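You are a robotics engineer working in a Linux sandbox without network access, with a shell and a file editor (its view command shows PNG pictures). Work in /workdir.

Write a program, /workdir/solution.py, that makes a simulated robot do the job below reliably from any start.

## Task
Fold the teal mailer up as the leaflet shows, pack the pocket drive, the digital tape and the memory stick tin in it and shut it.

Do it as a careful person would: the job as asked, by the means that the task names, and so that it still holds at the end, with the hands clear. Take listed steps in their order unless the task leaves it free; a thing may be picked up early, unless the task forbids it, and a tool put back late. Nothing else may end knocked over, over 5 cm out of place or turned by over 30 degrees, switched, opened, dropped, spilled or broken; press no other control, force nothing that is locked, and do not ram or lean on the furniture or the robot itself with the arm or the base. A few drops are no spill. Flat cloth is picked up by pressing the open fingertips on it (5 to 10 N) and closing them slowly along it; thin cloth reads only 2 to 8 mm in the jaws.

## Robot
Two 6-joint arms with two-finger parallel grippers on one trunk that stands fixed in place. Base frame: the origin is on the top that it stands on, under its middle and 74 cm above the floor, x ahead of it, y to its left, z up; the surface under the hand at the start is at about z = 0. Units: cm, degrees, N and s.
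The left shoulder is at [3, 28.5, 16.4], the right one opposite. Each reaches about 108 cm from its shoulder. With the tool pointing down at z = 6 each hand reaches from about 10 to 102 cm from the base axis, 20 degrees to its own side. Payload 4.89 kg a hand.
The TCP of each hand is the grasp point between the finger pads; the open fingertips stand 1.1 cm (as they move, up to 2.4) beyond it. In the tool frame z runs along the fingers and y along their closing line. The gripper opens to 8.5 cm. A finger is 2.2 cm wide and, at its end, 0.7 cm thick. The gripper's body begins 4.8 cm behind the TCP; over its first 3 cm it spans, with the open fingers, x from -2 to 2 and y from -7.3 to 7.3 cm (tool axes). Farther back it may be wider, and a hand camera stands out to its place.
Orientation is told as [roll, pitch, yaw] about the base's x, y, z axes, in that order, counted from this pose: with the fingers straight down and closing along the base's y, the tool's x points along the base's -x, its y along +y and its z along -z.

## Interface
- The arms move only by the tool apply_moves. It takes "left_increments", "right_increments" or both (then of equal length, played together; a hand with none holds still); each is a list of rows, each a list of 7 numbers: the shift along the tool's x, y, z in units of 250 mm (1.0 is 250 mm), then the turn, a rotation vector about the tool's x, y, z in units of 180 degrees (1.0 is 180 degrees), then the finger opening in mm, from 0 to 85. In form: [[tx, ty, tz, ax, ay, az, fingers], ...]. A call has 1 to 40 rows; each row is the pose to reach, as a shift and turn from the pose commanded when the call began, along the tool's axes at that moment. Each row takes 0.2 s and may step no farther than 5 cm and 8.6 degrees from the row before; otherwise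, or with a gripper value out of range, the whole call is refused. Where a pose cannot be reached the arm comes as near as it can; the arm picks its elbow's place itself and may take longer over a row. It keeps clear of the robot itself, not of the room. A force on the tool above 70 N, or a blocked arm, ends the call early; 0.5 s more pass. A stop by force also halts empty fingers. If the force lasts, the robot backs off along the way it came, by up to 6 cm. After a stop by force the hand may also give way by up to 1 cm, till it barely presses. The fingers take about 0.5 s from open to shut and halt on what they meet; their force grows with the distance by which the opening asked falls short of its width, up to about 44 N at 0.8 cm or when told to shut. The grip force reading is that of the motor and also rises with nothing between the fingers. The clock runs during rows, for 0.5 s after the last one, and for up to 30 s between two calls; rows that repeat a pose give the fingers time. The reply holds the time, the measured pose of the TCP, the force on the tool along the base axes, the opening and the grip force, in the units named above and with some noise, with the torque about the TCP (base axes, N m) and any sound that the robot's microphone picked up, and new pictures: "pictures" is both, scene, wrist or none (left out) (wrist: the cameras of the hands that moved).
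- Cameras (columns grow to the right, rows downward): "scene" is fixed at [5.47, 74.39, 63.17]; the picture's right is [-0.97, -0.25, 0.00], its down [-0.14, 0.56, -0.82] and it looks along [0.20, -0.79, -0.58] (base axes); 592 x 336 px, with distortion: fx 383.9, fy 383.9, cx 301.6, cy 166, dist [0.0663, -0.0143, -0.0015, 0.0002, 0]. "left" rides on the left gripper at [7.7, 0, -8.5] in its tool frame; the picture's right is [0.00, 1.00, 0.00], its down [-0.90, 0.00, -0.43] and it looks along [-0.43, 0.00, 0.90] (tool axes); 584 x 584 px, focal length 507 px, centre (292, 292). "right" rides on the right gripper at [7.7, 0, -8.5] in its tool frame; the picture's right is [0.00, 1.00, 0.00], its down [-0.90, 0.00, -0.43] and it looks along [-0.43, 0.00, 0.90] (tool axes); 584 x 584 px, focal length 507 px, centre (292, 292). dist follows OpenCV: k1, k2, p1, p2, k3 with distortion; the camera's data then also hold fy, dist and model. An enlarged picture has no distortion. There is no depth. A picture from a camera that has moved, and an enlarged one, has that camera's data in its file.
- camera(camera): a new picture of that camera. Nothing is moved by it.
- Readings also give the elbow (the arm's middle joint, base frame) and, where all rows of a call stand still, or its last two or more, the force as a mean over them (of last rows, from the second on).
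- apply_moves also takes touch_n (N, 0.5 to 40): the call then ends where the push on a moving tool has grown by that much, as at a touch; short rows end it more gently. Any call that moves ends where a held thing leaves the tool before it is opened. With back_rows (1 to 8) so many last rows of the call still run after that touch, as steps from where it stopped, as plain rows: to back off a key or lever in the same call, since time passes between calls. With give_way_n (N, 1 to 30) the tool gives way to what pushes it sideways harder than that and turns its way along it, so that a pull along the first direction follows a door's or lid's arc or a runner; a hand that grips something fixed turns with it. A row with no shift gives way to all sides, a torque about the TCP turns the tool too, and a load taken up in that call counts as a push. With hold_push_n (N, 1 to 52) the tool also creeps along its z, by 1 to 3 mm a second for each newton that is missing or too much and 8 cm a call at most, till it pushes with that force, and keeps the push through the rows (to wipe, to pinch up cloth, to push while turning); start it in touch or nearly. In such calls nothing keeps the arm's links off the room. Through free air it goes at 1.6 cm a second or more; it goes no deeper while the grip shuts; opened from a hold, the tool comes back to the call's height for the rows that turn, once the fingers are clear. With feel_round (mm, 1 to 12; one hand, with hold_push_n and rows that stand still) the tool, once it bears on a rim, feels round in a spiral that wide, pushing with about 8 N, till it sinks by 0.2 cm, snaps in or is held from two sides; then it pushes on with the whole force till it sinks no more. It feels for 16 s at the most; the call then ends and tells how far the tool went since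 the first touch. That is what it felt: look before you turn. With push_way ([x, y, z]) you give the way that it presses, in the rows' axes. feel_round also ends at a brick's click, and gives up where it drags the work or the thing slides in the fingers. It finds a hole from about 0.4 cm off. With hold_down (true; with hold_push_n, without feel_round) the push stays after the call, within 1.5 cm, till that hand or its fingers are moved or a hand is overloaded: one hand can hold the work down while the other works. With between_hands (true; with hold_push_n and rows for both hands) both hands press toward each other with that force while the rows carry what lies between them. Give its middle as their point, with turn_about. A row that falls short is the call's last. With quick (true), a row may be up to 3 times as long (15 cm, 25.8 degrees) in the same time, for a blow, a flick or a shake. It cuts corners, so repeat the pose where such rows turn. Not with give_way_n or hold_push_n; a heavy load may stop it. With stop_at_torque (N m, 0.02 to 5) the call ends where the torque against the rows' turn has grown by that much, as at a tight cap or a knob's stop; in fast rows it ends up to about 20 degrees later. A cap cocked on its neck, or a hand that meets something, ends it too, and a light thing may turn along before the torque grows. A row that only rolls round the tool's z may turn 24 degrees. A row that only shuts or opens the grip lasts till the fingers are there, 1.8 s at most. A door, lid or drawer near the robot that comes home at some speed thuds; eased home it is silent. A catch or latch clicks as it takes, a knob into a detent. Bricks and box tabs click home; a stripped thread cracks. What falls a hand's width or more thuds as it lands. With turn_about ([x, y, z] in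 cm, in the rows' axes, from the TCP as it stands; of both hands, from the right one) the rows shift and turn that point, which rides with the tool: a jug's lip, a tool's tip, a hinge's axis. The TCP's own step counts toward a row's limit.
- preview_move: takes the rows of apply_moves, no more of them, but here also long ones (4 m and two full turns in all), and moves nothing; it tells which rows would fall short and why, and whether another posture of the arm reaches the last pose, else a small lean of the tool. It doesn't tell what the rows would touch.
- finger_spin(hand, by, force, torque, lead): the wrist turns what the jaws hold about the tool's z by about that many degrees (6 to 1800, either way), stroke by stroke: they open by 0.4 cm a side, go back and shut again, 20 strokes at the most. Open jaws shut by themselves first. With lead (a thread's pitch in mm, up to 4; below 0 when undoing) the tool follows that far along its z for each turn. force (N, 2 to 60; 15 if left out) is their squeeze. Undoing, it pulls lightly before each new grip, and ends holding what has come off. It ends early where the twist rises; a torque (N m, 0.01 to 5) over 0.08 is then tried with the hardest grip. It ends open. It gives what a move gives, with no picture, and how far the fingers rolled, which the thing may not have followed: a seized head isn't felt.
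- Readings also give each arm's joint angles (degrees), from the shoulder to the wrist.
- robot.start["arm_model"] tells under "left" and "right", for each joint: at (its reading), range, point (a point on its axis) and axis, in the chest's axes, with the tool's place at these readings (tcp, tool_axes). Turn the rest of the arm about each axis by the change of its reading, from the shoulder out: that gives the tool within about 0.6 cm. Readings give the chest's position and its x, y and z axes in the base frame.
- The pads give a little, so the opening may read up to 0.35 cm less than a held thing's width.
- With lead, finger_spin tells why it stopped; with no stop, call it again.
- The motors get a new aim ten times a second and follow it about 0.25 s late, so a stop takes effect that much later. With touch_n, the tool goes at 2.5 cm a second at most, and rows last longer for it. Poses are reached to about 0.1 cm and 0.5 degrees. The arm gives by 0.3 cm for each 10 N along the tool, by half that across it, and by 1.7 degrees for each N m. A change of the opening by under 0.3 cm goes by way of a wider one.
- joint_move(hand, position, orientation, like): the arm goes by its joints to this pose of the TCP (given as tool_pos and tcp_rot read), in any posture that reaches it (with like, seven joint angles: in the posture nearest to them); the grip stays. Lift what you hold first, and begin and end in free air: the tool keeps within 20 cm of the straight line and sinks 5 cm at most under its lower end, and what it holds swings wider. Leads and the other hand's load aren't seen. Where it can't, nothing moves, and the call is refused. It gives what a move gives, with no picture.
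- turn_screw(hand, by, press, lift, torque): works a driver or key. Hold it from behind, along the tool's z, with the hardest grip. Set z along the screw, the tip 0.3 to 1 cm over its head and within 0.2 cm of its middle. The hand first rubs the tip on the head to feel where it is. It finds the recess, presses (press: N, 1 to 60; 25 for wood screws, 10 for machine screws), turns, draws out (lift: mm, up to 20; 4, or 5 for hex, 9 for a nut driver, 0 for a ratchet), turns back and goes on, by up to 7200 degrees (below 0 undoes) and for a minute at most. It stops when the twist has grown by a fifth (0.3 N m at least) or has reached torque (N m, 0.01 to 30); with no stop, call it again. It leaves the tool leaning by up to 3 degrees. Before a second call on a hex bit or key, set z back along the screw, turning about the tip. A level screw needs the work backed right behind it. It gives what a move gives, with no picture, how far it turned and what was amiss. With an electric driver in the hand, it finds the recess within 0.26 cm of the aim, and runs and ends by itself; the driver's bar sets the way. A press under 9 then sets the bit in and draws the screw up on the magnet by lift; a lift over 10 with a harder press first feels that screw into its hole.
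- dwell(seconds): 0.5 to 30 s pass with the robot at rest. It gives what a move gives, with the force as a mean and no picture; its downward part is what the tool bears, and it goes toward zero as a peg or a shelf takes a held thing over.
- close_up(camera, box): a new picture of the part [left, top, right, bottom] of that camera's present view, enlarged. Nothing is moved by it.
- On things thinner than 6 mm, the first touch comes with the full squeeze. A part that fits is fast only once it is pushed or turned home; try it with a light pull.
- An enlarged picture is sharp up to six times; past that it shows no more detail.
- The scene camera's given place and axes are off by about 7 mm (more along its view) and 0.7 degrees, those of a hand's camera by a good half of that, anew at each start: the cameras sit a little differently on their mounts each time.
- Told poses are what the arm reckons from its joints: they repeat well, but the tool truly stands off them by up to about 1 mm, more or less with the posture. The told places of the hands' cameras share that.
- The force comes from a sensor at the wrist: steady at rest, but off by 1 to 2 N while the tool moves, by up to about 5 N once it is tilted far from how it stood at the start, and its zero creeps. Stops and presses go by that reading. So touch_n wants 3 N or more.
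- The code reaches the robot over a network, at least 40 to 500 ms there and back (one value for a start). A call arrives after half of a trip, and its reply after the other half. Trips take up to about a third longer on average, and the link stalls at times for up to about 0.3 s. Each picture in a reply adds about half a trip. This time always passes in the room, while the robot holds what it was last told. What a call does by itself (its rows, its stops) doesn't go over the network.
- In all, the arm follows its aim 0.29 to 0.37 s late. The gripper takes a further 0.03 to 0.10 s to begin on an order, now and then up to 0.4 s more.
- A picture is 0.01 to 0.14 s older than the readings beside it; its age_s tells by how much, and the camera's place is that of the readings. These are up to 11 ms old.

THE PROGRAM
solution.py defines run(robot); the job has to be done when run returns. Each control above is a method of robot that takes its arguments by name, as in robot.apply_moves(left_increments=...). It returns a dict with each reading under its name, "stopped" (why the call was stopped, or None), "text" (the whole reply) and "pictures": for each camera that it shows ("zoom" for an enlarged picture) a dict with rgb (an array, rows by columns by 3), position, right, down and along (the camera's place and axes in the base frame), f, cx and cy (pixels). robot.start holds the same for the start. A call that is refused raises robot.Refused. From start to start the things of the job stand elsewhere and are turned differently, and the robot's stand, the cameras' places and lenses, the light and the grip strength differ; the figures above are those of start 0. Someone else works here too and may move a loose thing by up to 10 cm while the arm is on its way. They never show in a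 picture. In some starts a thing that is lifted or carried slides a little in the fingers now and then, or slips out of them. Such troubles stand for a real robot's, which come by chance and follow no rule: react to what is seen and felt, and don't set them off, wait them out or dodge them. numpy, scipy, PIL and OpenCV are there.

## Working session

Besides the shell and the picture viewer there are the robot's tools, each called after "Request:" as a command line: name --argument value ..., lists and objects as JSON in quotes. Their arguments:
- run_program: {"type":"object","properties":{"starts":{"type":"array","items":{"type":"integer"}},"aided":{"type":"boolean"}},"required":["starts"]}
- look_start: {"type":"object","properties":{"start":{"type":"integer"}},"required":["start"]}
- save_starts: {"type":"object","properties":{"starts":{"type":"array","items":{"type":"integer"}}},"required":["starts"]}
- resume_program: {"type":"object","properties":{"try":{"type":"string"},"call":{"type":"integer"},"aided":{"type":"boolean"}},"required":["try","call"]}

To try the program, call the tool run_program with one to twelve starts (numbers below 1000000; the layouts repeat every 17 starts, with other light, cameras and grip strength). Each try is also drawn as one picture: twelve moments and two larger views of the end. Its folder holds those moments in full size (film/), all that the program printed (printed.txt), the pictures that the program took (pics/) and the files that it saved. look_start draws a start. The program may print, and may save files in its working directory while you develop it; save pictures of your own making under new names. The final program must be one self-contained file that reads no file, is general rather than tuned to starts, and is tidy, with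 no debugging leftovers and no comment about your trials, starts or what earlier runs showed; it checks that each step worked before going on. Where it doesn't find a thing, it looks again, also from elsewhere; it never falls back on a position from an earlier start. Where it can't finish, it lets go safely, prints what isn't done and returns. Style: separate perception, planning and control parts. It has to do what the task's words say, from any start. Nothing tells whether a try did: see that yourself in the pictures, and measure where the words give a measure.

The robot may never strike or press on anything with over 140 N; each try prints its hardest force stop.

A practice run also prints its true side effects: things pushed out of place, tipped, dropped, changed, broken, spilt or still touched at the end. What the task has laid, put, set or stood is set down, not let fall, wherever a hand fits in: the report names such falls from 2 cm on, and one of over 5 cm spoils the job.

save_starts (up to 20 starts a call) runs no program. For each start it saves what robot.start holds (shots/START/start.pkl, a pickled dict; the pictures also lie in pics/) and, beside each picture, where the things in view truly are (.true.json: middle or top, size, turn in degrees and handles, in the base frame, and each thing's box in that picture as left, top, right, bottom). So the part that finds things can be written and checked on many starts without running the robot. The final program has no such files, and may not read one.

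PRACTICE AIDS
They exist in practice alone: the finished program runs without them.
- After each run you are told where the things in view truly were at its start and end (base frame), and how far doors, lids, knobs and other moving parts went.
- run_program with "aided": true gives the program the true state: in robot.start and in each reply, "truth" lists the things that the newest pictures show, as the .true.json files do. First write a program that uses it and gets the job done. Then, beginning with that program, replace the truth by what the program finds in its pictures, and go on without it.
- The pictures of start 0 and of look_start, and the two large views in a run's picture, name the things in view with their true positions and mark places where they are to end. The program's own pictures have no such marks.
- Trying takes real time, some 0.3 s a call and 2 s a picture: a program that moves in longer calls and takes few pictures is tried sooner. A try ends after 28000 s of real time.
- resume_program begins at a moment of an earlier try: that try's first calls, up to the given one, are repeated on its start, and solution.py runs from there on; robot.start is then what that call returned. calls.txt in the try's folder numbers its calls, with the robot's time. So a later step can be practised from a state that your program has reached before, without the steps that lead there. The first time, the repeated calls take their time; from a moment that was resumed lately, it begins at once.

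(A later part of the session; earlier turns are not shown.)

```bash
cd /workdir && cat src/30_planning.py src/40_control.py
```

```text
# ======================================================================================
# Planning
# ======================================================================================

LEAST_ROOM, ENOUGH_ROOM, AMPLE_ROOM = -0.3, 0.3, 2.0
NOMINAL = Frame(0, 0, -90)


class Rehearsal:
    """Stands in for the hands, and only notes the poses that a step takes them through."""

    def __init__(self, step, folds, variant):
        self.aim, self.moments, self.clicks = {}, [], 1
        step(self, Mailer(NOMINAL, folds), *variant)

    def move(self, paths, **_):
        marks = lambda pose: np.array([pose.tip, pose.tip + pose.rot @ (8, 0, -HAND_LENGTH)])
        for hand, path in paths.items():
            for pose in path:
                self.aim[hand], other = pose, self.aim.get(OTHER[hand])
                if not any(h == hand and o is other and np.abs(marks(p) - marks(pose)).max() < 1.2 for h, p, o in self.moments):
                    self.moments.append((hand, pose, other))

    def knead(self, hand, waypoints):
        self.move({hand: waypoints})

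    def at(self, hand):
        return self.aim[hand]

    def ignore(self, *_):
        return 1

    travel = move
    confirm = expect = feel = force = grip = loaded = press_down = wait = width = ignore


def carried(points, places):
    """Points given about the nominal frame, for the mailer at each of the places (x, y, yaw)."""
    turned = np.exp(1j * np.radians(places[:, 2:] - NOMINAL.yaw)) * (points[:, 0] + 1j * points[:, 1])
    return np.stack(np.broadcast_arrays(turned.real + places[:, :1], turned.imag + places[:, 1:2], points[:, 2]), -1)


def gap(first, second):
    """The least distance between two sets of balls, for each row of sets."""
    a, b = first[..., :3], second[..., :3]
    squares = np.sum(a * a, -1)[..., None] + np.sum(b * b, -1)[..., None, :] - 2 * a @ np.swapaxes(b, -1, -2)
    return (np.sqrt(np.abs(squares)) - first[..., 3:] - second[..., None, :, 3]).min((-1, -2), initial=99)


def as_balls(points):
    return np.concatenate([points, np.zeros(points.shape[:-1] + (1,))], -1)


def as_places(frames):
    return np.array([[*frame.xy, frame.yaw] for frame in frames])


def crampedness(room):
    return np.maximum(AMPLE_ROOM - room, 0) ** 2


def card_points(folds):
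    return Mailer(NOMINAL, folds).place(RIM_PANEL, RIM_POINT)


def thinned(points):
    """The outermost point in each cube of 4 cm."""
    points = points[np.argsort(-np.linalg.norm(points[:, :2], axis=1))]
    return points[np.unique(np.floor(points / 4), axis=0, return_index=True)[1]]


def carried_arm(hand, pose, places):
    rots = Rotation.from_rotvec(np.radians(places[:, 2:] - NOMINAL.yaw) * UP).as_matrix() @ pose.rot
    return arm_balls(hand, carried(pose.tip[None], places)[:, 0], rots, np.full(len(places), pose.grip))


def watching_arm(hand, places):
    pose = watching(hand, BASE.xy)
    return arm_balls(hand, lookout(hand, places), np.tile(pose.rot, (len(places), 1, 1)), np.full(len(places), pose.grip))


def wrist_room(places, hand, pose):
    """How far the wrist is from being too near to its shoulder, or too far from it."""
    wrist = carried(pose.tip[None] - HAND_LENGTH * pose.rot[:, 2], places)[:, 0] - SHOULDER[hand]
    reach = np.linalg.norm(wrist, axis=1)
    return np.min([reach - 28.5, 80 - reach, np.linalg.norm(wrist[:, :2], axis=1) - 19,
                   (175 - np.abs(wrap(pose.yaw + places[:, 2] - NOMINAL.yaw - MIDDLE_YAW[hand]))) / 4], 0)


def arm_room(table, places, hand, pose):
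    """The balls round an arm, and how much room it has to its own limits and to all that stands fast."""
    balls, swing, roll = carried_arm(hand, pose, places)
    yaw = wrap(pose.yaw + places[:, 2] - NOMINAL.yaw, MIDDLE_YAW[hand])
    lower = balls[:, :WRIST_BALL + 2]
    away = np.hypot(np.maximum(table.read(table.room_below, lower), 0), np.maximum(lower[..., 2:3] - table.LEVELS[1:], 0))
    rooms = [wrist_room(places, hand, pose), (168 - np.abs(wrap(roll, swing - yaw))) / 4, gap(lower, ARM_FEET),
             gap(balls, POST), (away - lower[..., 3:]).min((1, 2))]
    if pose.tip[2] < 0.7:
        rooms.append(table.read(table.support, balls[:, 0]) - 2)
    return balls, np.min(rooms, 0)


def arms_gap(first, second):
    wary = np.outer(np.arange(first.shape[1]) >= WRIST_BALL, (0, 0, 0, 1.4))
    return gap(first + wary, second + wary)


def hand_room(table, places, hand, pose, other=None, card=np.zeros((0, 3))):
    """How much room an arm has, also to the standing card and to the other arm."""
    balls, room = arm_room(table, places, hand, pose)
    other_arm = carried_arm(OTHER[hand], other, places) if other else watching_arm(OTHER[hand], places)
    return np.min([room, gap(balls[:, WRIST_BALL + 1:], as_balls(carried(card, places))),
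                   arms_gap(balls, other_arm[0]) + (1 if other else 0)], 0)


def card_room(table, places, shapes):
    """How much room the card has while it goes through these sets of folds. What stays flat
    slides under the post's foot, and what stays low passes under the shoulders."""
    points = np.array([card_points(folds) for folds in shapes])
    rooms = [table.read(table.support, places) - 9,
             gap(as_balls(carried(thinned(points[points[..., 2] > 8]), places)), np.vstack([POST, SHOULDER_SWEEPS]))]
    for room, height in ((table.flat_room, -1), (table.low_room, 0.5)):
        footprint = points[:, points[..., 2].max(0) > height].reshape(-1, 3) * (1, 1, 0)
        rooms.append(table.read(room, carried(thinned(footprint), places)).min(1, initial=99))
    return np.min(rooms, 0)


def carry_ends(places, hand, item):
    """The place of an item once it is lifted, and where it comes beside the mailer."""
    beside = carried(NOMINAL.to_base([(SIGN[hand] * ENTRY_U, ENTRY_V, 0)]), places)[:, 0, :2]
    first, last = (wrap(yaw, MIDDLE_YAW[hand] - 90) for yaw in (item.yaw, places[:, 2]))
    return np.array([[*item.shifted(v=-LIFT_SLANT).xy, first]]), np.c_[beside, last]


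def carry_room(table, places, folds, part, hand, name, item):
    """The room of an arm at that part of its way from an item to the mailer."""
    start, beside = carry_ends(places, hand, item)
    pose = item_hold(hand, NOMINAL, name, CARRY_HEIGHT)
    stops = start + part * (beside - start)
    balls, room = arm_room(table, stops, hand, pose)
    card = card_points(folds)
    tall = as_balls(carried(thinned(card[card[:, 2] > 9]), places))
    rooms = [room, arms_gap(balls, watching_arm(OTHER[hand], places)[0]), gap(balls, tall) - 1,
             gap(as_balls(carried(CARRY_HEIGHT * UP[None], stops)), tall) - 7]
    if part == 0:
        pose, lying = item_hold(hand, NOMINAL, name, 1), as_places([item])
        rooms += [wrist_room(lying, hand, pose) + 3.3,
                  gap(carried_arm(hand, pose, lying)[0], as_balls(carried(thinned(card), places))) - 1]
    return np.min(np.broadcast_arrays(*rooms), 0)


def step_room(table, places, stage, variant, shapes):
    """The least room that the card and the arms have through a whole step, for each place."""
    card, moments = card_points(shapes[0]), Rehearsal(stage.step, shapes[0], variant).moments
    card = thinned(card[card[:, 2] > 18])
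    tests = [lambda some, moment=moment: wrist_room(some, *moment[:2]) for moment in moments]
    tests.append(lambda some: card_room(table, some, shapes))
    if stage.step is stack_item and variant[-1]:
        tests += [lambda some, part=part: carry_room(table, some, shapes[0], part, *variant) for part in np.linspace(0, 1, 9)]
    tests += [lambda some, moment=moment: hand_room(table, some, *moment, card)
              for first in range(7) for moment in moments[::-1][first::7]]
    room = np.full(len(places), 99.0)
    for test in tests:
        alive = np.flatnonzero(room > LEAST_ROOM)
        if len(alive):
            room[alive] = np.minimum(room[alive], test(places[alive]))
    return room


def stage_rooms(table, places, stage, before):
    """The room for each variant of a stage (rows) at each place (columns)."""
    shapes = [before] + [{**before, **stage.folds, **folds} for folds in ({}, *stage.on_the_way)]
    return np.array([step_room(table, places, stage, variant, shapes) for variant in stage.variants])


def room_in_place(table, mailer, stage):
    return stage_rooms(table, as_places([mailer.frame]), stage, mailer.folds)[:, 0]


def next_stop(frame, route, stride=5.0):
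    """The farthest place along the route that the card can be taken to in one stroke."""
    marks = np.array([(8, 16, 0), (-8, 16, 0), (0, -3, 0)])
    ways = np.array([np.linalg.norm(place.to_base(marks) - frame.to_base(marks), axis=1).max() for place in route])
    number = np.flatnonzero(ways <= ways.min() + stride)[-1]
    part, place = stride / max(ways[number], stride), route[number]
    return Frame(*(frame.xy + part * (place.xy - frame.xy)), frame.yaw + part * wrap(place.yaw - frame.yaw))


class Roadmap:
    """The cheapest ways to slide the mailer from where it is to each place of a grid."""
    STRIDE = np.array([1.5, 1.5, 6.0])
    TICKS = (np.arange(10, 52, 1.5), np.arange(-27, 28, 1.5), np.arange(0, 360, 6.0))
    PLACES = np.stack(np.meshgrid(*TICKS, indexing='ij'), -1).reshape(-1, 3)

    def __init__(self, frame, tolls):
        self.start = as_places([frame])
        numbers = np.arange(len(self.PLACES)).reshape([len(ticks) for ticks in self.TICKS])
        steps = [step for step in itertools.product((-1, 0, 1), repeat=3) if step > (0, 0, 0)]
        tails = np.tile(numbers[1:-1, 1:-1].ravel(), len(steps))
        heads = np.concatenate([np.roll(numbers, step, (0, 1, 2))[1:-1, 1:-1].ravel() for step in steps])
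        lengths = np.repeat(np.linalg.norm(np.array(steps) * (1.5, 1.5, 2), axis=1), len(tails) // len(steps))
        graph = sparse.csr_matrix((lengths * (tolls[tails] + tolls[heads]) / 2, (tails, heads)), shape=(numbers.size,) * 2)
        origin = np.argmin(np.abs(wrap(self.PLACES - self.start) / self.STRIDE).sum(1))
        self.costs, self.parents = csgraph.dijkstra(graph, False, origin, return_predecessors=True)

    def route(self, goal):
        numbers = [goal]
        while self.parents[numbers[0]] >= 0:
            numbers.insert(0, self.parents[numbers[0]])
        places = np.vstack([self.start, self.PLACES[numbers]])
        places[:, 2] = np.degrees(np.unwrap(np.radians(places[:, 2])))
        return [Frame(*place) for place in (*ndimage.gaussian_filter1d(places, 1.0, axis=0, mode='nearest'), places[-1])]


class Relocation:
    """Plans how to bring the mailer to where a stage can be done, and if possible the later ones too."""

    def __init__(self, table, mailer, stage, later=()):
        self.table, self.mailer, places = table, mailer, Roadmap.PLACES
        sliding = card_room(table, places, [mailer.folds])
        self.passable = sliding > -3
        self.tolls = np.where(self.passable, 1 + 3 * crampedness(sliding), 1e4)
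        goals = np.flatnonzero(sliding > 0)
        rooms = stage_rooms(table, places[goals], stage, mailer.folds).max(0)
        roomy = rooms > (ENOUGH_ROOM if np.any(rooms > ENOUGH_ROOM) else LEAST_ROOM)
        if not roomy.any():
            raise Failure('there is no room on the table for it')
        self.goals, rooms = goals[roomy], rooms[roomy]
        self.penalties = 15 * crampedness(rooms) + 0.25 * np.abs(wrap(places[self.goals, 2] - NOMINAL.yaw))
        lasting, reached = np.arange(len(rooms)), {**mailer.folds, **stage.folds}
        for following in later:
            lasting = lasting[stage_rooms(table, places[self.goals[lasting]], following, reached).max(0) > 0.8]
            self.penalties[lasting] -= 40
            reached.update(following.folds)

    def shun(self, frames):
        """Keeps away from places that have turned out to be bad."""
        for frame in frames:
            offsets = wrap(Roadmap.PLACES[self.goals] - as_places([frame])) / Roadmap.STRIDE
            self.penalties += 300 * (np.abs(offsets).max(1) < 0.9)

    def cheapest(self, extra_tolls=0):
        """The cost of the best route, and that route."""
        tolls = self.tolls.copy()
        tolls[self.passable] += extra_tolls
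        roadmap = Roadmap(self.mailer.frame, tolls)
        totals = roadmap.costs[self.goals] + self.penalties
        return totals.min(), roadmap.route(self.goals[totals.argmin()])

    def slides(self):
        """The ways to slide the mailer by its front wall, the best first: the hand, where it takes hold, and the route."""
        def room(places, hand, spot):
            return hand_room(self.table, places, hand, handle(hand, NOMINAL.shifted(*spot)))

        options = []
        for hand in HANDS:
            spots = handle_spots(hand, self.mailer.folds)
            cost, route = self.cheapest(30 * crampedness(room(Roadmap.PLACES[self.passable], hand, spots[0]) + 1))
            options += [(cost + 30 * crampedness(room(as_places(route), hand, spot).min()), hand, spot, route) for spot in spots]
        return [option[1:] for option in sorted(options, key=lambda option: option[0])]


def lies_in_box(frame, item):
    return np.all(np.abs(frame.from_base(item.origin)[:2]) < (FLOOR_U - 2, FLOOR_V - 2))


def needs_reseating(frame, item, name):
    """Whether an item in the box lies in the way of the tuck, and the fingers can get round it."""
    length, width, _ = ITEMS[name]
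    corners = frame.from_base(item.to_base([(u, v, 0) for u, v in rectangle(-width / 2, width / 2, -length / 2, length / 2)]))
    return corners[:, 1].min() < 2.5 * CARD - FLOOR_V and np.abs(corners[:, 0]).max() < 5


def carry_route(frame, item, hand):
    """An item's frames and heights, from just above where it lies to over the box."""
    lying = Frame(*item.xy, item.yaw)
    if lies_in_box(frame, item):
        return [(lying, item.z + 2.3), (lying, CARRY_HEIGHT), (frame, CARRY_HEIGHT)]
    start, beside = carry_ends(as_places([frame]), hand, item)
    count = int(np.abs((beside - start) / (3, 3, 7.5)).max()) + 2
    places = [Frame(*place) for place in np.linspace(start[0], beside[0], count)] + [frame]
    return [(lying.shifted(v=-1.8), item.z + 2.3)] + [(place, CARRY_HEIGHT) for place in places]


# ======================================================================================
# Control
# ======================================================================================

ROW_SECONDS = 0.2
CEILING = 30.0                              # fingertips pass over everything at this height
ARM_GIVE = np.array([0.015, 0.015, 0.03])   # cm for each newton, along the tool's axes


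class Hands:
    """Moves the two hands through waypoints and keeps their latest readings."""

    def __init__(self, robot):
        self.robot = robot
        self.reply = robot.start
        self.aim = {}
        self.unsure = dict.fromkeys(HANDS, False)
        self.clicks = 0
        self.working = HANDS[0]
        self.confirm = lambda hand: None
        for hand in HANDS:
            joints = self.reply[hand + '_joint angles']
            self.aim[hand] = Pose((0, 0, 0), SIGN[hand] * (joints[0] - joints[6]), grip=min(85, self.width(hand) * 10))
            self.aim[hand] = self.at(hand)

    def at(self, hand):
        pose = Pose.from_reading(self.reply[hand + '_tool_pos'], self.reply[hand + '_tcp_rot'], self.aim[hand].yaw)
        return pose.but(grip=self.aim[hand].grip)

    def force(self, hand):
        return np.array(self.reply[hand + '_contact_force'])

    def loaded(self, hand, unloaded):
        return np.linalg.norm(self.force(hand) - unloaded) > 3.5

    def width(self, hand):
        return self.reply[hand + '_grip_width']

    @staticmethod
    def _row_count(start, goal):
        angle = np.degrees(Rotation.from_matrix(start.rot.T @ start.toward(goal, 0.1).rot).magnitude()) * 10
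        way = np.linalg.norm(goal.tip - start.tip)
        return int(np.ceil(max(1, angle / 7.8, way / (goal.speed * ROW_SECONDS) - 1e-6)))

    def _rows(self, paths):
        rows = {hand: [] for hand in paths}
        for hand, path in paths.items():
            for start, goal in zip([self.aim[hand]] + path, path):
                count = self._row_count(start, goal)
                rows[hand] += [start.toward(goal, (k + 1) / count) for k in range(count)]
        length = max(map(len, rows.values()))
        return {hand: poses + poses[-1:] * (length - len(poses)) for hand, poses in rows.items()}

    def _increments(self, hand, poses):
        rot, tcp = self.aim[hand].rot, self.aim[hand].tcp
        return [[*((pose.tcp - tcp) @ rot / 25).tolist(),
                 *(Rotation.from_matrix(rot.T @ pose.rot).as_rotvec() / np.pi).tolist(), pose.grip] for pose in poses]

    def _note_aim(self, hand, last, pressed):
        """Keeps track of the pose that the robot counts its next rows from."""
        force, pose = self.force(hand), self.at(hand)
        if pressed or self.unsure[hand]:
            self.aim[hand] = last.but(tip=pose.tip - pose.rot @ (ARM_GIVE * (force @ pose.rot)))
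            self.unsure[hand] = np.linalg.norm(force) > 2.5
        else:
            self.aim[hand] = last

    def aim_where_they_are(self):
        self.aim = {hand: self.at(hand) for hand in HANDS}

    def _play(self, rows, **options):
        increments = {hand + '_increments': self._increments(hand, poses) for hand, poses in rows.items()}
        try:
            self.reply = self.robot.apply_moves(**increments, **options)
        except self.robot.Refused as refusal:
            raise Failure(f'the robot refused a move ({refusal})') from refusal
        for hand, poses in rows.items():
            self._note_aim(hand, poses[-1], 'hold_push_n' in options)
            self.working = hand
        stopped, short = self.reply['stopped'], 'out of reach' in self.reply['text']
        self.clicks += self.reply['text'].count('click')
        if stopped or short:
            self.aim_where_they_are()
        if short:
            raise OutOfReach('a hand could not get where it had to go')
        if 'passed its limit' in (stopped or ''):
            struck = any(f'({hand} hand)' in self.reply['text'] for hand in rows)
            raise Failure('a hand met something hard') if struck else Jolt('the card jolted the holding hand')
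        return stopped

    def move(self, paths, **options):
        """Runs {hand: [waypoints]}; returns why the robot stopped early, or None."""
        rows = self._rows(paths)
        for first in range(0, len(next(iter(rows.values()))), 40):
            if self._play({hand: poses[first:first + 40] for hand, poses in rows.items()}, **options):
                return self.reply['stopped']
        return None

    def travel(self, paths):
        """Like move, but goes to each first waypoint over the top of everything."""
        over = lambda pose: pose.but(z=max(pose.tip[2], CEILING))
        return self.move({hand: [over(self.aim[hand]), over(path[0])] + path for hand, path in paths.items()})

    def knead(self, hand, waypoints):
        """Runs waypoints with card sliding and snapping between the jaws, which may halt the robot for a moment."""
        push = self.reply.get(OTHER[hand] + '_still pressing with')
        for pose in waypoints:
            for _ in range(3):
                try:
                    if not self.move({hand: [pose]}):
                        break
                except Jolt:
                    self.expect(push, 'the card jammed')
                    self.press_down(OTHER[hand], push)
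                    push = None

    def wait(self, seconds):
        self.reply = self.robot.dwell(seconds=seconds)

    def feel(self, hand, shift, speed, newtons):
        """Creeps along `shift` until something is touched; tells whether it was."""
        return bool(self.move({hand: [self.aim[hand].but(shift, speed=speed)]}, touch_n=newtons))

    def press_down(self, hand, newtons, rows=6):
        """Bears down from just above the card, and goes on doing so till the hand is moved."""
        pose = self.aim[hand]
        self.move({hand: [pose] * rows}, hold_push_n=newtons, hold_down=True, push_way=(-UP @ pose.rot).tolist())

    def grip(self, hand, opening):
        self.move({hand: [self.aim[hand].but(grip=opening)]})
        return self.width(hand)

    @staticmethod
    def expect(condition, trouble):
        if not condition:
            raise Failure(trouble)

    def picture(self, hand):
        return self.robot.camera(camera=hand)['pictures'][hand]
```

```bash
cd /workdir && cat src/50_steps.py
```

```text
# ======================================================================================
# Steps
# ======================================================================================

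SETTING_TIME = 3.6           # seconds for which a crease is held, so that it takes a set
DRAG_YIELD = 0.55            # the share of the fingers' way by which a dragged blank follows
EDGE_PRELOAD = 0.6           # a fingertip aims this far into an edge, to hold it by friction
ITEM_LEAN = 28.0
LIFT_SLANT = 5.0             # items rise aslant, in case they lie against an arm's bulging foot
CARRY_HEIGHT = 10.7
ENTRY_U, ENTRY_V = 21, -4    # items come in from the side, ahead of the overhanging tuck
STACK_V = 0.9                # the stack is set against the back wall, to leave room for the tuck


def chain_contact(links, folds, lean, inset):
    """Where a fingertip must be (distance out from the first crease, height) to hold a chain of
    panels at these folds from outside, `inset` from the chain's free edge."""
    slopes = np.cumsum(folds)
    edge = sum(link * heading(slope) for link, slope in zip(links, slopes)) + [0, CARD / 2]
    edge = edge + CARD / 2 * heading(slopes[-1] - 90)
    return edge - inset * heading(max(slopes[-1], 90 - lean))


class Pusher:
    """A shut hand that works with its narrow side in an upright plane across a crease."""

    def __init__(self, hand, frame, out, crease, along=0.0, camera=1):
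        self.hand, self.frame, self.out, self.camera = hand, frame, np.array(out, float), camera
        self.origin = self.out * crease + np.abs(self.out[::-1]) * along

    def pose(self, reach, z, lean=0.0, speed=22.0):
        return hand_pose(self.hand, self.frame, [*(self.origin + self.out * reach), z], self.camera * self.out,
                         self.out * lean, speed=speed, contact=(-self.camera * FINGER_HALF_WIDTH, 0, 0))

    def where(self, pose):
        corner = self.frame.from_base(pose.tip - self.camera * FINGER_HALF_WIDTH * pose.rot[:, 0])
        return (corner[:2] - self.origin) @ self.out, corner[2]


def touching(hand, frame, panel, spot, folds, camera, lean, speed=8.0):
    """The pose in which the shut fingertips just touch that spot of a panel's outer face."""
    point = on_panel(panel, *spot, folds)
    normal = frame.rot @ (on_panel(panel, *spot, folds, outside=CARD / 2 + 1) - point)
    pose = hand_pose(hand, frame, point, camera, lean)
    across = np.abs(normal @ pose.rot)
    return pose.but(normal * (FINGER_HALF_WIDTH * across[0] + PAD * across[1]), speed=speed)


def press_on(hands, hand, frame, spot, camera, lean=(0, 0), entry=(0, 0)):
    """Sets a shut fingertip on the card and holds it down. Returns the hand's way out."""
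    pose = hand_pose(hand, frame, (*spot, CARD + 0.35), camera, lean)
    way = [pose.but((*frame.direction(entry), 0), z=10), pose.but(z=9)]
    hands.travel({hand: way})
    hands.confirm(hand)
    hands.move({hand: [pose.but(z=2, speed=14), pose.but(speed=7)]})
    hands.press_down(hand, 30)
    hands.confirm(hand)
    return way[::-1]


def press_on_floor(hands, hand, frame):
    s = SIGN[hand]
    return press_on(hands, hand, frame, (6.5 * s, -0.7), (s, 0), entry=(9 * s, -1.5))


def handle(hand, frame, z=1.2, grip=0.0, v=-FLOOR_V, speed=22.0):
    """The pose of a hand that holds the front wall."""
    return hand_pose(hand, frame, (4 * SIGN[hand], v, z), (SIGN[hand], 0), grip=grip, speed=speed)


def take_handle(hands, hand, frame):
    hands.travel({hand: [handle(hand, frame, 9, 46, -6.7)]})
    hands.confirm(hand)
    hands.move({hand: [handle(hand, frame, 5, 46, -6.7, 12), handle(hand, frame, grip=46, speed=8)] + [handle(hand, frame)] * 4})
    hands.expect(0.08 < hands.width(hand) < 0.8, 'the front wall is not between the fingers')


def leave_handle(pose):
    return [pose.but(grip=30)] * 2 + [pose.but(z=11, grip=30)]


def side_hold(hand, frame, z=1.4, grip=0.0, v=0.0, speed=22.0):
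    """The pose of a hand that holds its own side's double wall."""
    return hand_pose(hand, frame, (SIGN[hand] * 9.48, v, z), (0, -1), (0, -15), grip, speed)


def hold_side(hands, hand, frame):
    """Takes the hand's own double wall lightly between the fingers. Returns the way out."""
    over = side_hold(hand, frame, 9.5, 28, -4.7)
    way = [over.but(frame.rot @ (6 * SIGN[hand], -1, 1)), over]
    hands.travel({hand: way})
    hands.confirm(hand)
    hands.move({hand: [side_hold(hand, frame, 4, 28, -3.2, 10)] + [side_hold(hand, frame, 4, 7, -3.2)] * 3})
    hands.expect(0.8 < hands.width(hand) < 1.6, 'the side wall is not between the fingers')
    return [side_hold(hand, frame, 4, 28, -3.2)] * 2 + way[::-1]


def handle_spots(hand, folds):
    """How far from its usual spot a hand may hold the front wall. A finished tray is held farther
    out and higher up, clear of what may be packed in it."""
    return [(2.3 * SIGN[hand], 0, 3)] if 'left inner' in folds else [(0, 0, 0), (-2, 0, 0), (2, 0, 0)]


def slide_by_handle(hands, mailer, hand, spot, route):
    take_handle(hands, hand, mailer.frame.shifted(*spot))
    path = [hands.aim[hand]]
    for place in route:
        pose = handle(hand, place.shifted(*spot))
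        path.append(pose.but(yaw=wrap(pose.yaw, path[-1].yaw), speed=7))
    hands.move({hand: path})
    hands.move({hand: leave_handle(path[-1])})


def drag_blank(hands, frame, goal):
    """Drags the flat blank toward `goal` with two fingertips. They slip on it, so they go farther than it is to."""
    v = np.clip(frame.from_base((36, frame.xy[1], 0))[1], -3, 16)
    starts, ends = {}, {}
    for hand, s in SIGN.items():
        spot = frame.to_base((0, v, CARD)) - (0, 7.5 * s, 0)
        way = goal.to_base(frame.from_base(spot)) - spot
        slip = way * (1 / DRAG_YIELD - 1 + 0.5 / (np.linalg.norm(way) + 0.1)) / 2
        starts[hand] = Pose(spot - slip, 90 * s, (0, -8 * s))
        ends[hand] = starts[hand].but(way + 2 * slip)
    seconds = max(np.linalg.norm(ends[hand].tip - starts[hand].tip) for hand in HANDS) / 2.4
    hands.travel({hand: [pose.but(z=3), pose.but(z=CARD + 0.35, speed=7)] for hand, pose in starts.items()})
    hands.move({hand: [pose] * 5 + [pose.but((ends[hand].tip - pose.tip) * (1, 1, 0) * part)
                                    for part in np.linspace(0, 1, int(seconds / ROW_SECONDS) + 2)]
                for hand, pose in hands.aim.items()}, hold_push_n=10)
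    hands.move({hand: [pose.but(z=8, speed=12)] for hand, pose in hands.aim.items()})


def lift_edge(hands, pusher, edge, panel, top):
    """Catches a flat panel's free edge with the side of a fingertip and swings it up to `top`.
    If the edge gets away, it stays a little raised, and a second stroke takes it from beneath."""
    hand, parts = pusher.hand, np.linspace(0, 1, round(top / 9) + 1)
    swing = [panel * (heading(top * part) - (1, 0)) for part in parts]
    hands.move({hand: [pusher.pose(edge + 0.8, 2), pusher.pose(edge + 0.8, 0.25, speed=8)]})
    hands.feel(hand, (0, 0, -0.7), 0.25, 3)
    unloaded, ground = hands.force(hand), pusher.where(hands.at(hand))[1]
    if hands.feel(hand, (*pusher.frame.direction(-1.8 * pusher.out), 0), 0.45, 6):
        edge = pusher.where(hands.at(hand))[0]
        hands.move({hand: [pusher.pose(edge - EDGE_PRELOAD * k / 2, ground) for k in (1, 2)]
                    + [pusher.pose(edge - EDGE_PRELOAD + out - 0.3 * part, ground + up) for part, (out, up) in zip(parts, swing)]})
        if hands.loaded(hand, unloaded):
            return
    hands.move({hand: [pusher.pose(edge + 1, hands.aim[hand].tip[2]), pusher.pose(edge + 1, 0.3, speed=8)]
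                + [pusher.pose(edge - EDGE_PRELOAD + out, max(ground + 0.2, up - 0.9), speed=5) for out, up in swing]})


def raise_front_wall(hands, mailer, hand, u, holder_camera):
    """Card springs back, so each wall is bent far past square and held there for a while."""
    pusher = Pusher(hand, mailer.frame, (0, -1), FLOOR_V, u)

    def at(fold, inset, lean, speed):
        return pusher.pose(*chain_contact([WALL], [fold], 20, inset), lean, speed)

    way_out = press_on(hands, OTHER[hand], mailer.frame, (u, 9), (holder_camera, 0.3), (0, 10))
    hands.travel({hand: [pusher.pose(WALL + 0.8, 10), pusher.pose(WALL + 0.8, 5)]})
    lift_edge(hands, pusher, WALL, WALL, 70)
    hands.move({hand: [pusher.pose(WALL + 1, 7, 10), pusher.pose(WALL + 0.3, 1.2, 20, 10)]
                + [at(fold, 2.4, 20, 7) for fold in (32, 45, 60, 75, 90)]
                + [at(112, 2, 15, 7), at(135, 1.5, 10, 7), at(160, 1.4, 0, 0.7)]})
    hands.wait(SETTING_TIME)
    hands.move({hand: [at(fold, 1.5, 10, 10) for fold in (135, 110, 85)] + [pusher.pose(2, 11)]})
    hands.move({OTHER[hand]: way_out})


def press_on_strip(hands, hand, frame):
    s = SIGN[hand]
    return press_on(hands, hand, frame, (18.5 * s, 2), (s, 0), (15 * s, 0))


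def lift_lid(hands, mailer, hand):
    """The other hand lifts the tuck's edge, so that this one gets under it from the side and
    swings it up, with the lid and the back wall."""
    frame, s, other, reach = mailer.frame, SIGN[hand], OTHER[hand], WALL + LID + TUCK
    pusher = Pusher(other, frame, (0, 1), FLOOR_V, 2.5 * s, camera=-1)

    def beside(u, z, speed=22):
        return hand_pose(hand, frame, (s * u, 29, z), (s, 0), (35 * s, 0), speed=speed, contact=(FINGER_HALF_WIDTH, 0, 0))

    def under(back, lid=11, speed=8):
        point = on_panel('tuck', 8.25 * s, 29.2, {'back': back, 'lid': lid, 'tuck': 35})
        depth = np.interp(back, (6, 15, 40), (3, 3.5, 3.3))
        return hand_pose(hand, frame, point, (s, 0), (35 * s, 0), speed=speed, contact=(-FINGER_HALF_WIDTH, 0, -depth))

    def behind(back, lid=11, speed=8):
        return touching(hand, frame, 'tuck', (6.3 * s, 26.4), {'back': back, 'lid': lid, 'tuck': 34}, (s, 0), (35 * s, 0), speed)

    take_handle(hands, hand, frame)
    hands.confirm(hand)
    hands.move({hand: [handle(hand, frame, 0.95)]})
    hands.travel({other: [pusher.pose(reach + 0.8, 6)]})
    lift_edge(hands, pusher, reach, TUCK, 61)
    hands.move({other: [pusher.pose(reach + 0.3, 7), pusher.pose(reach - 2, 12)]})
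    way_out = press_on_strip(hands, other, frame)
    hands.move({hand: leave_handle(handle(hand, frame)) + [beside(12, 10), beside(12, 2), beside(12, 0.2, 8)]})
    hands.move({hand: [beside(11.5, 0.15, 3), beside(8.8, 0.15, 3)]})
    hands.move({hand: [under(6, 6, 6)] + [under(back) for back in (15, 28, 40)] + [behind(back) for back in (58, 72, 86, 100, 112)]})
    hands.wait(SETTING_TIME / 2)
    hands.move({hand: [behind(*angles, 14) for angles in ((100, 7), (85, 4), (70, 2), (55, 0), (42, 0))]
                + [behind(42, 0).but(frame.rot @ (6 * s, 0, 8))]})
    hands.move({other: way_out})


def raise_back_wall(hands, mailer, hand):
    """The fingertip slides down behind the lid to the back wall, and bends that over."""
    frame = mailer.frame

    def behind(panel, v, back, lid=0, speed=8, lean=15):
        point = on_panel(panel, 3 * SIGN[hand], v, {'back': back, 'lid': lid})
        return hand_pose(hand, frame, point, (0, 1), (0, lean), speed=speed, contact=(-FINGER_HALF_WIDTH, 0, 0))

    way_out = press_on_strip(hands, OTHER[hand], frame)
    hands.travel({hand: [behind('lid', 28, 38, speed=22)]})
    hands.move({hand: [behind('lid', 23.5, 45), behind('lid', 23.5, 62), behind('lid', 23.5, 78, 4), behind('lid', 21, 88, 6),
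                       behind('lid', 15, 98, 5), behind('back', 11.6, 110)]})
    hands.move({hand: [behind('back', 11.6, 122), behind('back', 11.7, 135, lean=10), behind('back', 11.8, 160, 0, 0.7, 5)]})
    hands.wait(SETTING_TIME)
    hands.move({hand: [behind('back', 11.6, back, speed=10) for back in (135, 115, 95, 75)] + [behind('lid', 20, 75, speed=20)]})
    hands.move({OTHER[hand]: way_out})


def ear_paths(hand, frame, wall):
    """The way in, which bends an ear well past square, and the way out. At the back wall the
    hand leans outward and forward, to pass the lid's wing."""
    s, w, name = SIGN[hand], 1 if wall == 'back' else -1, f'{hand} {wall} ear'

    def stance(fold):
        if wall == 'front':
            return (0, -1), (s * np.interp(fold, (0, 70), (-10, 20)), np.interp(fold, (0, 70), (0, 6)))
        part = np.interp(fold, (0, 70), (0, 1))
        return heading(-30 - 15 * part) * (s, 1), (s * (43 - 7 * part), np.interp(fold, (-40, 0, 70), (-10, 0, -15)))

    def free(u, v, z, fold, speed=22):
        return hand_pose(hand, frame, (s * u, w * v, z), *stance(fold), speed=speed)

    def at(fold, speed=8):
        spot = (s * (EAR_U + 4.4), w * (FLOOR_V + 2.2))
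        return touching(hand, frame, name, spot, {wall: 90, name: fold}, *stance(fold), speed)

    approach = [free(19.5, 4, 7, 0), free(18, 11.7, 4, -40)] if wall == 'back' else [free(13.4, 11.7, 10, 0)]
    sweep = [at(fold) for fold in (0, 20, 40, 60, 80, 100, 120, 135, 148)]
    leave = [at(fold, 12) for fold in (120, 100, 80, 65)] + [free(15.5, 3, 3.5, 35), free(17, 3, 9, 20)]
    return approach + [free(13.4, 11.6, 2.6, -40, 15)] + sweep, leave


def squaring_path(hand, frame):
    """Pushes the back wall upright by the lid's wing."""
    s = SIGN[hand]
    push = touching(hand, frame, hand + ' wing', (13.3 * s, 19.5), {'back': 90, 'lid': 5, hand + ' wing': 5},
                    heading(-30) * (s, 1), (43 * s, 15), 4)
    way = [push.but(frame.rot @ (u * s, v, z)) for u, v, z in ((6, -2, -3), (6, 4.5, 0), (0, 4.5, 0))]
    return way + [push] * 3 + way[::-1]


def fold_ears(hands, mailer, hand, last):
    """Bending the ears leaves their walls leaning outward, with the ears in the way of the side
    walls. So after the last of them, both walls are set upright again."""
    frame = mailer.frame
    way_out = press_on_floor(hands, OTHER[hand], frame)
    for wall, go in (('back', hands.travel), ('front', hands.move)):
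        bend, leave = ear_paths(hand, frame, wall)
        go({hand: bend})
        hands.wait(SETTING_TIME)
        hands.move({hand: leave})
    hands.move({OTHER[hand]: way_out})
    if last:
        take_handle(hands, OTHER[hand], frame)
        hands.move({hand: squaring_path(hand, frame)})
        hands.move({OTHER[hand]: leave_handle(hands.aim[OTHER[hand]])})


def roll_paths(hand, frame, raised, bend):
    """The inner finger swings up the strip, which is bent by `bend` already, and bends it over; the
    outer one comes down behind it. If its outer wall is half `raised`, the outer finger stands that up."""
    s = SIGN[hand]

    def jaws(folds, spot, lean=0, grip=None, spare=0.0, speed=6):
        slopes = np.cumsum(folds)
        out, z = sum(link * heading(slope) for link, slope in zip((WALL, WALL_TOP, spot, 0.8), (*slopes, slopes[-1] - 90)))
        if grip is None:
            grip, speed = 10 * (CARD / 2 + spare - out - 0.55), 3
        return hand_pose(hand, frame, (s * (FLOOR_U + out), -0.8, z + CARD / 2), (0, -1), (s * lean, 0), grip, speed,
                         contact=(0, s * (grip / 20 + 0.55), finger_length(grip) - TIP - 0.55))

    if raised:
        bend = 100
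        swing = [jaws((90, 15, 75), 4.35, 30, 80).but(frame.rot @ (s * out, 0, z), speed=8) for out, z in ((15, 0), (3, 0))]
        swing.append(jaws((90, 15, 75), 4.35, 30, 52, speed=3))
    else:
        swing = [jaws((0, 0, 20), 9.5, 25, 0, speed=20), jaws((0, 0, 25), 6.5, 25, 0, speed=10), jaws((0, 0, 42), 5, 25, 0)]
        swing += [jaws((outer, 8, bend - 8), 4.6, lean, grip) for outer, lean, grip in (
            (2, 25, 0), (20, 20, 0), (40, 14, 0), (50, 11, 10), (60, 8, 22), (70, 5, 35), (80, 2, 48), (88, 0, 58), (94, 0, 66))]
    roll = [jaws(folds, 4.35, spare=spare) for folds, spare in (
        ((92, 15, 75), 2.6), ((91, 20, 90), 2.2), ((90, 20, 105), 0.3), ((90, 25, 120), 0), ((90, 42, 122), 0), ((90, 58, 120), 0))
        if sum(folds) > 102 + bend]
    return swing, roll


def roll_side(hands, mailer, hand, hold):
    """Stands the outer wall up, rolls the inner one over the ears and presses its tabs home."""
    frame, reach = mailer.frame, WALL + WALL_TOP + INNER_WALL
    pusher = Pusher(hand, frame, (SIGN[hand], 0), FLOOR_U, -0.8)
    outer, top, inner = (mailer.folds.get(f'{hand} {panel}', 0) for panel in ('outer', 'top', 'inner'))
    raised, bend = outer > 25, top + inner
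    over = side_hold(hand, frame, 9.5, 28, -2.5, 12)
    beside = side_hold(hand, frame, 11, 28, -5).but(frame.rot @ (6 * SIGN[hand], 0, 0))
    way_out = hold(hands, OTHER[hand], frame)
    if bend < 150:
        hands.travel({hand: [pusher.pose(reach + 0.8, 6)]})
        if bend < 60 and not raised:
            lift_edge(hands, pusher, reach, INNER_WALL, 64)
        swing, roll = roll_paths(hand, frame, raised, np.clip(bend, 64, 100))
        hands.move({hand: [pusher.pose(reach + 0.6, 7, 15)] + swing})
        hands.knead(hand, roll + [side_hold(hand, frame, 2.4, 14, speed=4)])
    else:
        hands.travel({hand: [beside, over]})
    for _ in range(3):
        for opening in (7, 14):
            hands.knead(hand, [side_hold(hand, frame, 1.3, hands.aim[hand].grip, speed=4)])
            hands.expect(hands.grip(hand, opening) > 0.8, 'the side wall is not between the fingers')
            hands.knead(hand, [side_hold(hand, frame, -0.1, opening, speed=1)])
            hands.press_down(hand, 36 if hands.clicks else 44, 10)
        if hands.clicks:
            break
    hands.move({hand: [side_hold(hand, frame, 1.6, 14, speed=4), over, beside]})
    hands.move({OTHER[hand]: way_out})
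    hands.expect(hands.clicks, 'the tabs did not click home')


def item_hold(hand, frame, name, z, shut=False, speed=22.0):
    """The pose of a hand across an item in `frame`. It leans toward -v, to fit in under the tuck."""
    width = 10 * ITEMS[name][1]
    return hand_pose(hand, frame, (0, 0.1, z), (0, -1), (0, -ITEM_LEAN), 0 if shut else width + 14, speed,
                     contact=(0, 0, finger_length(width) - TIP))


def holds_item(hands, hand, name):
    return hands.aim[hand].grip == 0 and abs(hands.width(hand) - ITEMS[name][1]) < 0.4


def carry(hands, hand, name, stops, speed):
    """Takes a held item through `stops`, each a frame and a height."""
    hands.move({hand: [item_hold(hand, frame, name, z, True, speed) for frame, z in stops + stops[-1:]]})
    hands.expect(holds_item(hands, hand, name), 'it slipped out of the fingers')


def grip_item(hands, hand, item, name):
    """Feels for what the item lies on, and grips it just above that."""
    up = item.rot[:, 2]
    hands.move({hand: [item_hold(hand, item, name, 3.5, speed=12)]})
    hands.expect(not hands.feel(hand, -2.4 * up, 1.5, 8), 'the fingers came down on something')
    hands.feel(hand, -1.6 * up, 0.5, 4)
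    low = hands.aim[hand].but(0.45 * up, speed=3)
    hands.move({hand: [low] + [low.but(grip=0)] * 3})
    hands.expect(holds_item(hands, hand, name), 'it is not between the fingers')


def set_item_down(hands, hand, name, level, way_out):
    """Lowers a held item till it bears on something, lets go and leaves."""
    if not hands.feel(hand, (level + 1.8 - hands.aim[hand].tip[2]) * UP, 1.5, 6):
        hands.feel(hand, -2.4 * UP, 0.6, 4)
    hands.move({hand: [hands.aim[hand].but(grip=way_out[0].grip)] * 2 + way_out})


def put_back(hands, hand, name, route, level):
    nearest = np.argmin([np.linalg.norm(place.to_base(z * UP) - hands.at(hand).tip) for place, z in route])
    carry(hands, hand, name, route[nearest::-1], 12)
    set_item_down(hands, hand, name, level, [item_hold(hand, place, name, z, speed=10) for place, z in route[:2]])


def way_out_of_box(hand, frame, name):
    return [item_hold(hand, frame.shifted(part * SIGN[hand] * ENTRY_U, part * ENTRY_V), name, CARRY_HEIGHT) for part in (0, 0.8)]


def stack_item(hands, mailer, hand, name, _):
    place, level = mailer.frame.shifted(0, STACK_V), stack_level(name)
    carry(hands, hand, name, [(place, CARRY_HEIGHT - 1.5), (place, level + 4.5)], 8)
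    set_item_down(hands, hand, name, level,
                  [item_hold(hand, place, name, CARRY_HEIGHT - 1.5, speed=10)] + way_out_of_box(hand, mailer.frame, name))


def withdraw(hands, frame):
    """Lets go of the card, and takes each hand up and away from the lid; the one that holds the box down goes last."""
    for hand in (hands.working, OTHER[hands.working]):
        pose, is_open = hands.at(hand), hands.width(hand) > 0.1
        u, v, z = frame.from_base(pose.tip)
        loose = pose.but(grip=is_open * max(pose.grip, 28))
        free = pose.but(z=max(z + 1, 6), grip=is_open * max(pose.grip, 60), speed=8)
        raised = free.but(z=max(z + 2, CARRY_HEIGHT), speed=10)
        if z < 25:
            hands.knead(hand, [loose, free, free, raised, raised.but(frame.rot @ (3 * np.sign(u), 3 * np.sign(v - FLOOR_V), 1))])


def fold_wing(hands, mailer, hand):
    frame, s, name = mailer.frame, SIGN[hand], hand + ' wing'

    def at(fold, speed=8):
        folds = {'back': 89, 'lid': -np.interp(fold, (90, 150), (0, 8)), name: fold}
        lean = (s * np.interp(fold, (0, 90, 160), (35, 30, 10)), -np.interp(fold, (0, 90, 160), (-20, 10, 32)))
        spot = (s * (WING_U + 5.0), FLOOR_V + WALL + np.interp(fold, (50, 100), (4.5, 5.3)))
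        return touching(hand, frame, name, spot, folds, heading(np.interp(fold, (0, 60), (-20, -70))) * (s, 1), lean, speed)

    way_out = hold_side(hands, OTHER[hand], frame)
    hands.travel({hand: [at(-30).but(frame.rot @ (s * 6, 0, 0))]})
    stopped = hands.move({hand: [at(fold) for fold in (-30, 0, 20, 40, 60, 80, 100, 120, 140, 150, 158)]})
    hands.expect(not stopped, 'the box gave way')
    hands.wait(SETTING_TIME)
    hands.move({hand: [at(fold, 10) for fold in (140, 120, 100, 80, 60)] + [at(60).but(frame.rot @ (s * 6, -4, 0))]})
    hands.move({OTHER[hand]: way_out})


def crease_tuck(hands, mailer, hand):
    """Bends the tuck by its edge, and only briefly: its spring against the front wall is to keep the lid shut."""
    folds = mailer.folds

    def edge(part, above=0.0, speed=4):
        tuck = folds['tuck'] + part * (108 - folds['tuck'])
        point = on_panel('tuck', 0, FLOOR_V + WALL + LID + TUCK, {**folds, 'lid': folds['lid'] + 3 * part, 'tuck': tuck})
        return hand_pose(hand, mailer.frame, point + (0, 0.35, above), (0, -1), (0, -12), speed=speed)

    way_out = hold_side(hands, OTHER[hand], mailer.frame)
    hands.travel({hand: [edge(0, 4, 22), edge(0, 0.3, 8)]})
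    hands.move({hand: [edge(part) for part in np.linspace(0.13, 1, 7)]})
    hands.move({hand: [edge(part, 0.5, 8) for part in (0.75, 0.5, 0.25)] + [edge(0.25, 4, 10)]})
    hands.move({OTHER[hand]: way_out})


def lid_jaws(hand, frame, lid, tuck, on_lid, on_tuck):
    """Open jaws astride the tuck's crease, their tips that far from it on the lid and on the tuck."""
    folds, crease = {'back': 87, 'lid': lid, 'tuck': tuck}, FLOOR_V + WALL + LID
    rear, front = on_panel('lid', 0, crease - on_lid, folds), on_panel('tuck', 0, crease + on_tuck, folds)
    grip = 10 * np.linalg.norm(rear - front)
    return hand_pose(hand, frame, (rear + front) / 2, (SIGN[hand], 0), (0, -bearing((rear - front)[1:])), grip, 6,
                     contact=(0, 0, finger_length(grip) - TIP))


def shut_lid(hands, mailer, hand):
    """Holds the tuck bent until it is well behind the front wall; the other hand backs the box."""
    frame, s, other = mailer.frame, SIGN[hand], OTHER[hand]
    ajar = mailer.folds['back'] + mailer.folds['lid'] - 87
    backing = touching(other, frame, 'back', (0, FLOOR_V + 1.5), {'back': 85}, (-0.7 * s, 0.7), (-22 * s, 38))
    way_in = [backing.but(frame.rot @ (-13 * s, 3, 3)), backing.but(frame.rot @ (0, 2, 0))]

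    def jaws(lid, *shape):
        return lid_jaws(hand, frame, lid + ajar * max(1 - lid / 56, 0), *shape)

    def on_top(lid, lean, grip, speed=4):
        point = on_panel('lid', 0, FLOOR_V + WALL + LID - 4, {'back': 87, 'lid': lid})
        return hand_pose(hand, frame, point, (s, 0), (0, lean), grip, speed,
                         contact=(0, -s * grip / 20, finger_length(grip) - TIP))

    hands.travel({other: way_in[:1]})
    hands.confirm(other)
    hands.move({other: [way_in[1], backing.but(frame.rot @ (0, -0.45, 0), speed=4)]})
    if mailer.folds['tuck'] < 75:
        hands.travel({hand: [jaws(-8, 40, 1, 6).but(z=28), jaws(-10, 45, 1, 6).but((0, 0, 1.5))]})
        hands.move({hand: [jaws(-5, 54, 1, 5.2), jaws(-3, 65, 1.3, 5), jaws(0, 75, 1.5, 4.8)]})
        hands.knead(hand, [jaws(2, 90, 2, 4.5), jaws(5, 108, 2.5, 4.5), jaws(20, 108, 3, 4.5), jaws(40, 108, 3.5, 4.5),
                           jaws(56, 108, 4, 4.3), jaws(67, 110, 4, 3.9), jaws(76, 100, 4, 3), on_top(77, -18, 55), on_top(78, -5, 62)])
    else:
        hands.travel({hand: [on_top(56, -5, 62, 15)]})
    hands.move({hand: [on_top(85, 8, 66), on_top(90, 12, 66), on_top(94, 12, 66, 1)]})
    hands.wait(SETTING_TIME)
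    hands.move({hand: [on_top(88, 12, 66, 2), on_top(60, 12, 66, 10)], other: way_in[::-1]})
```

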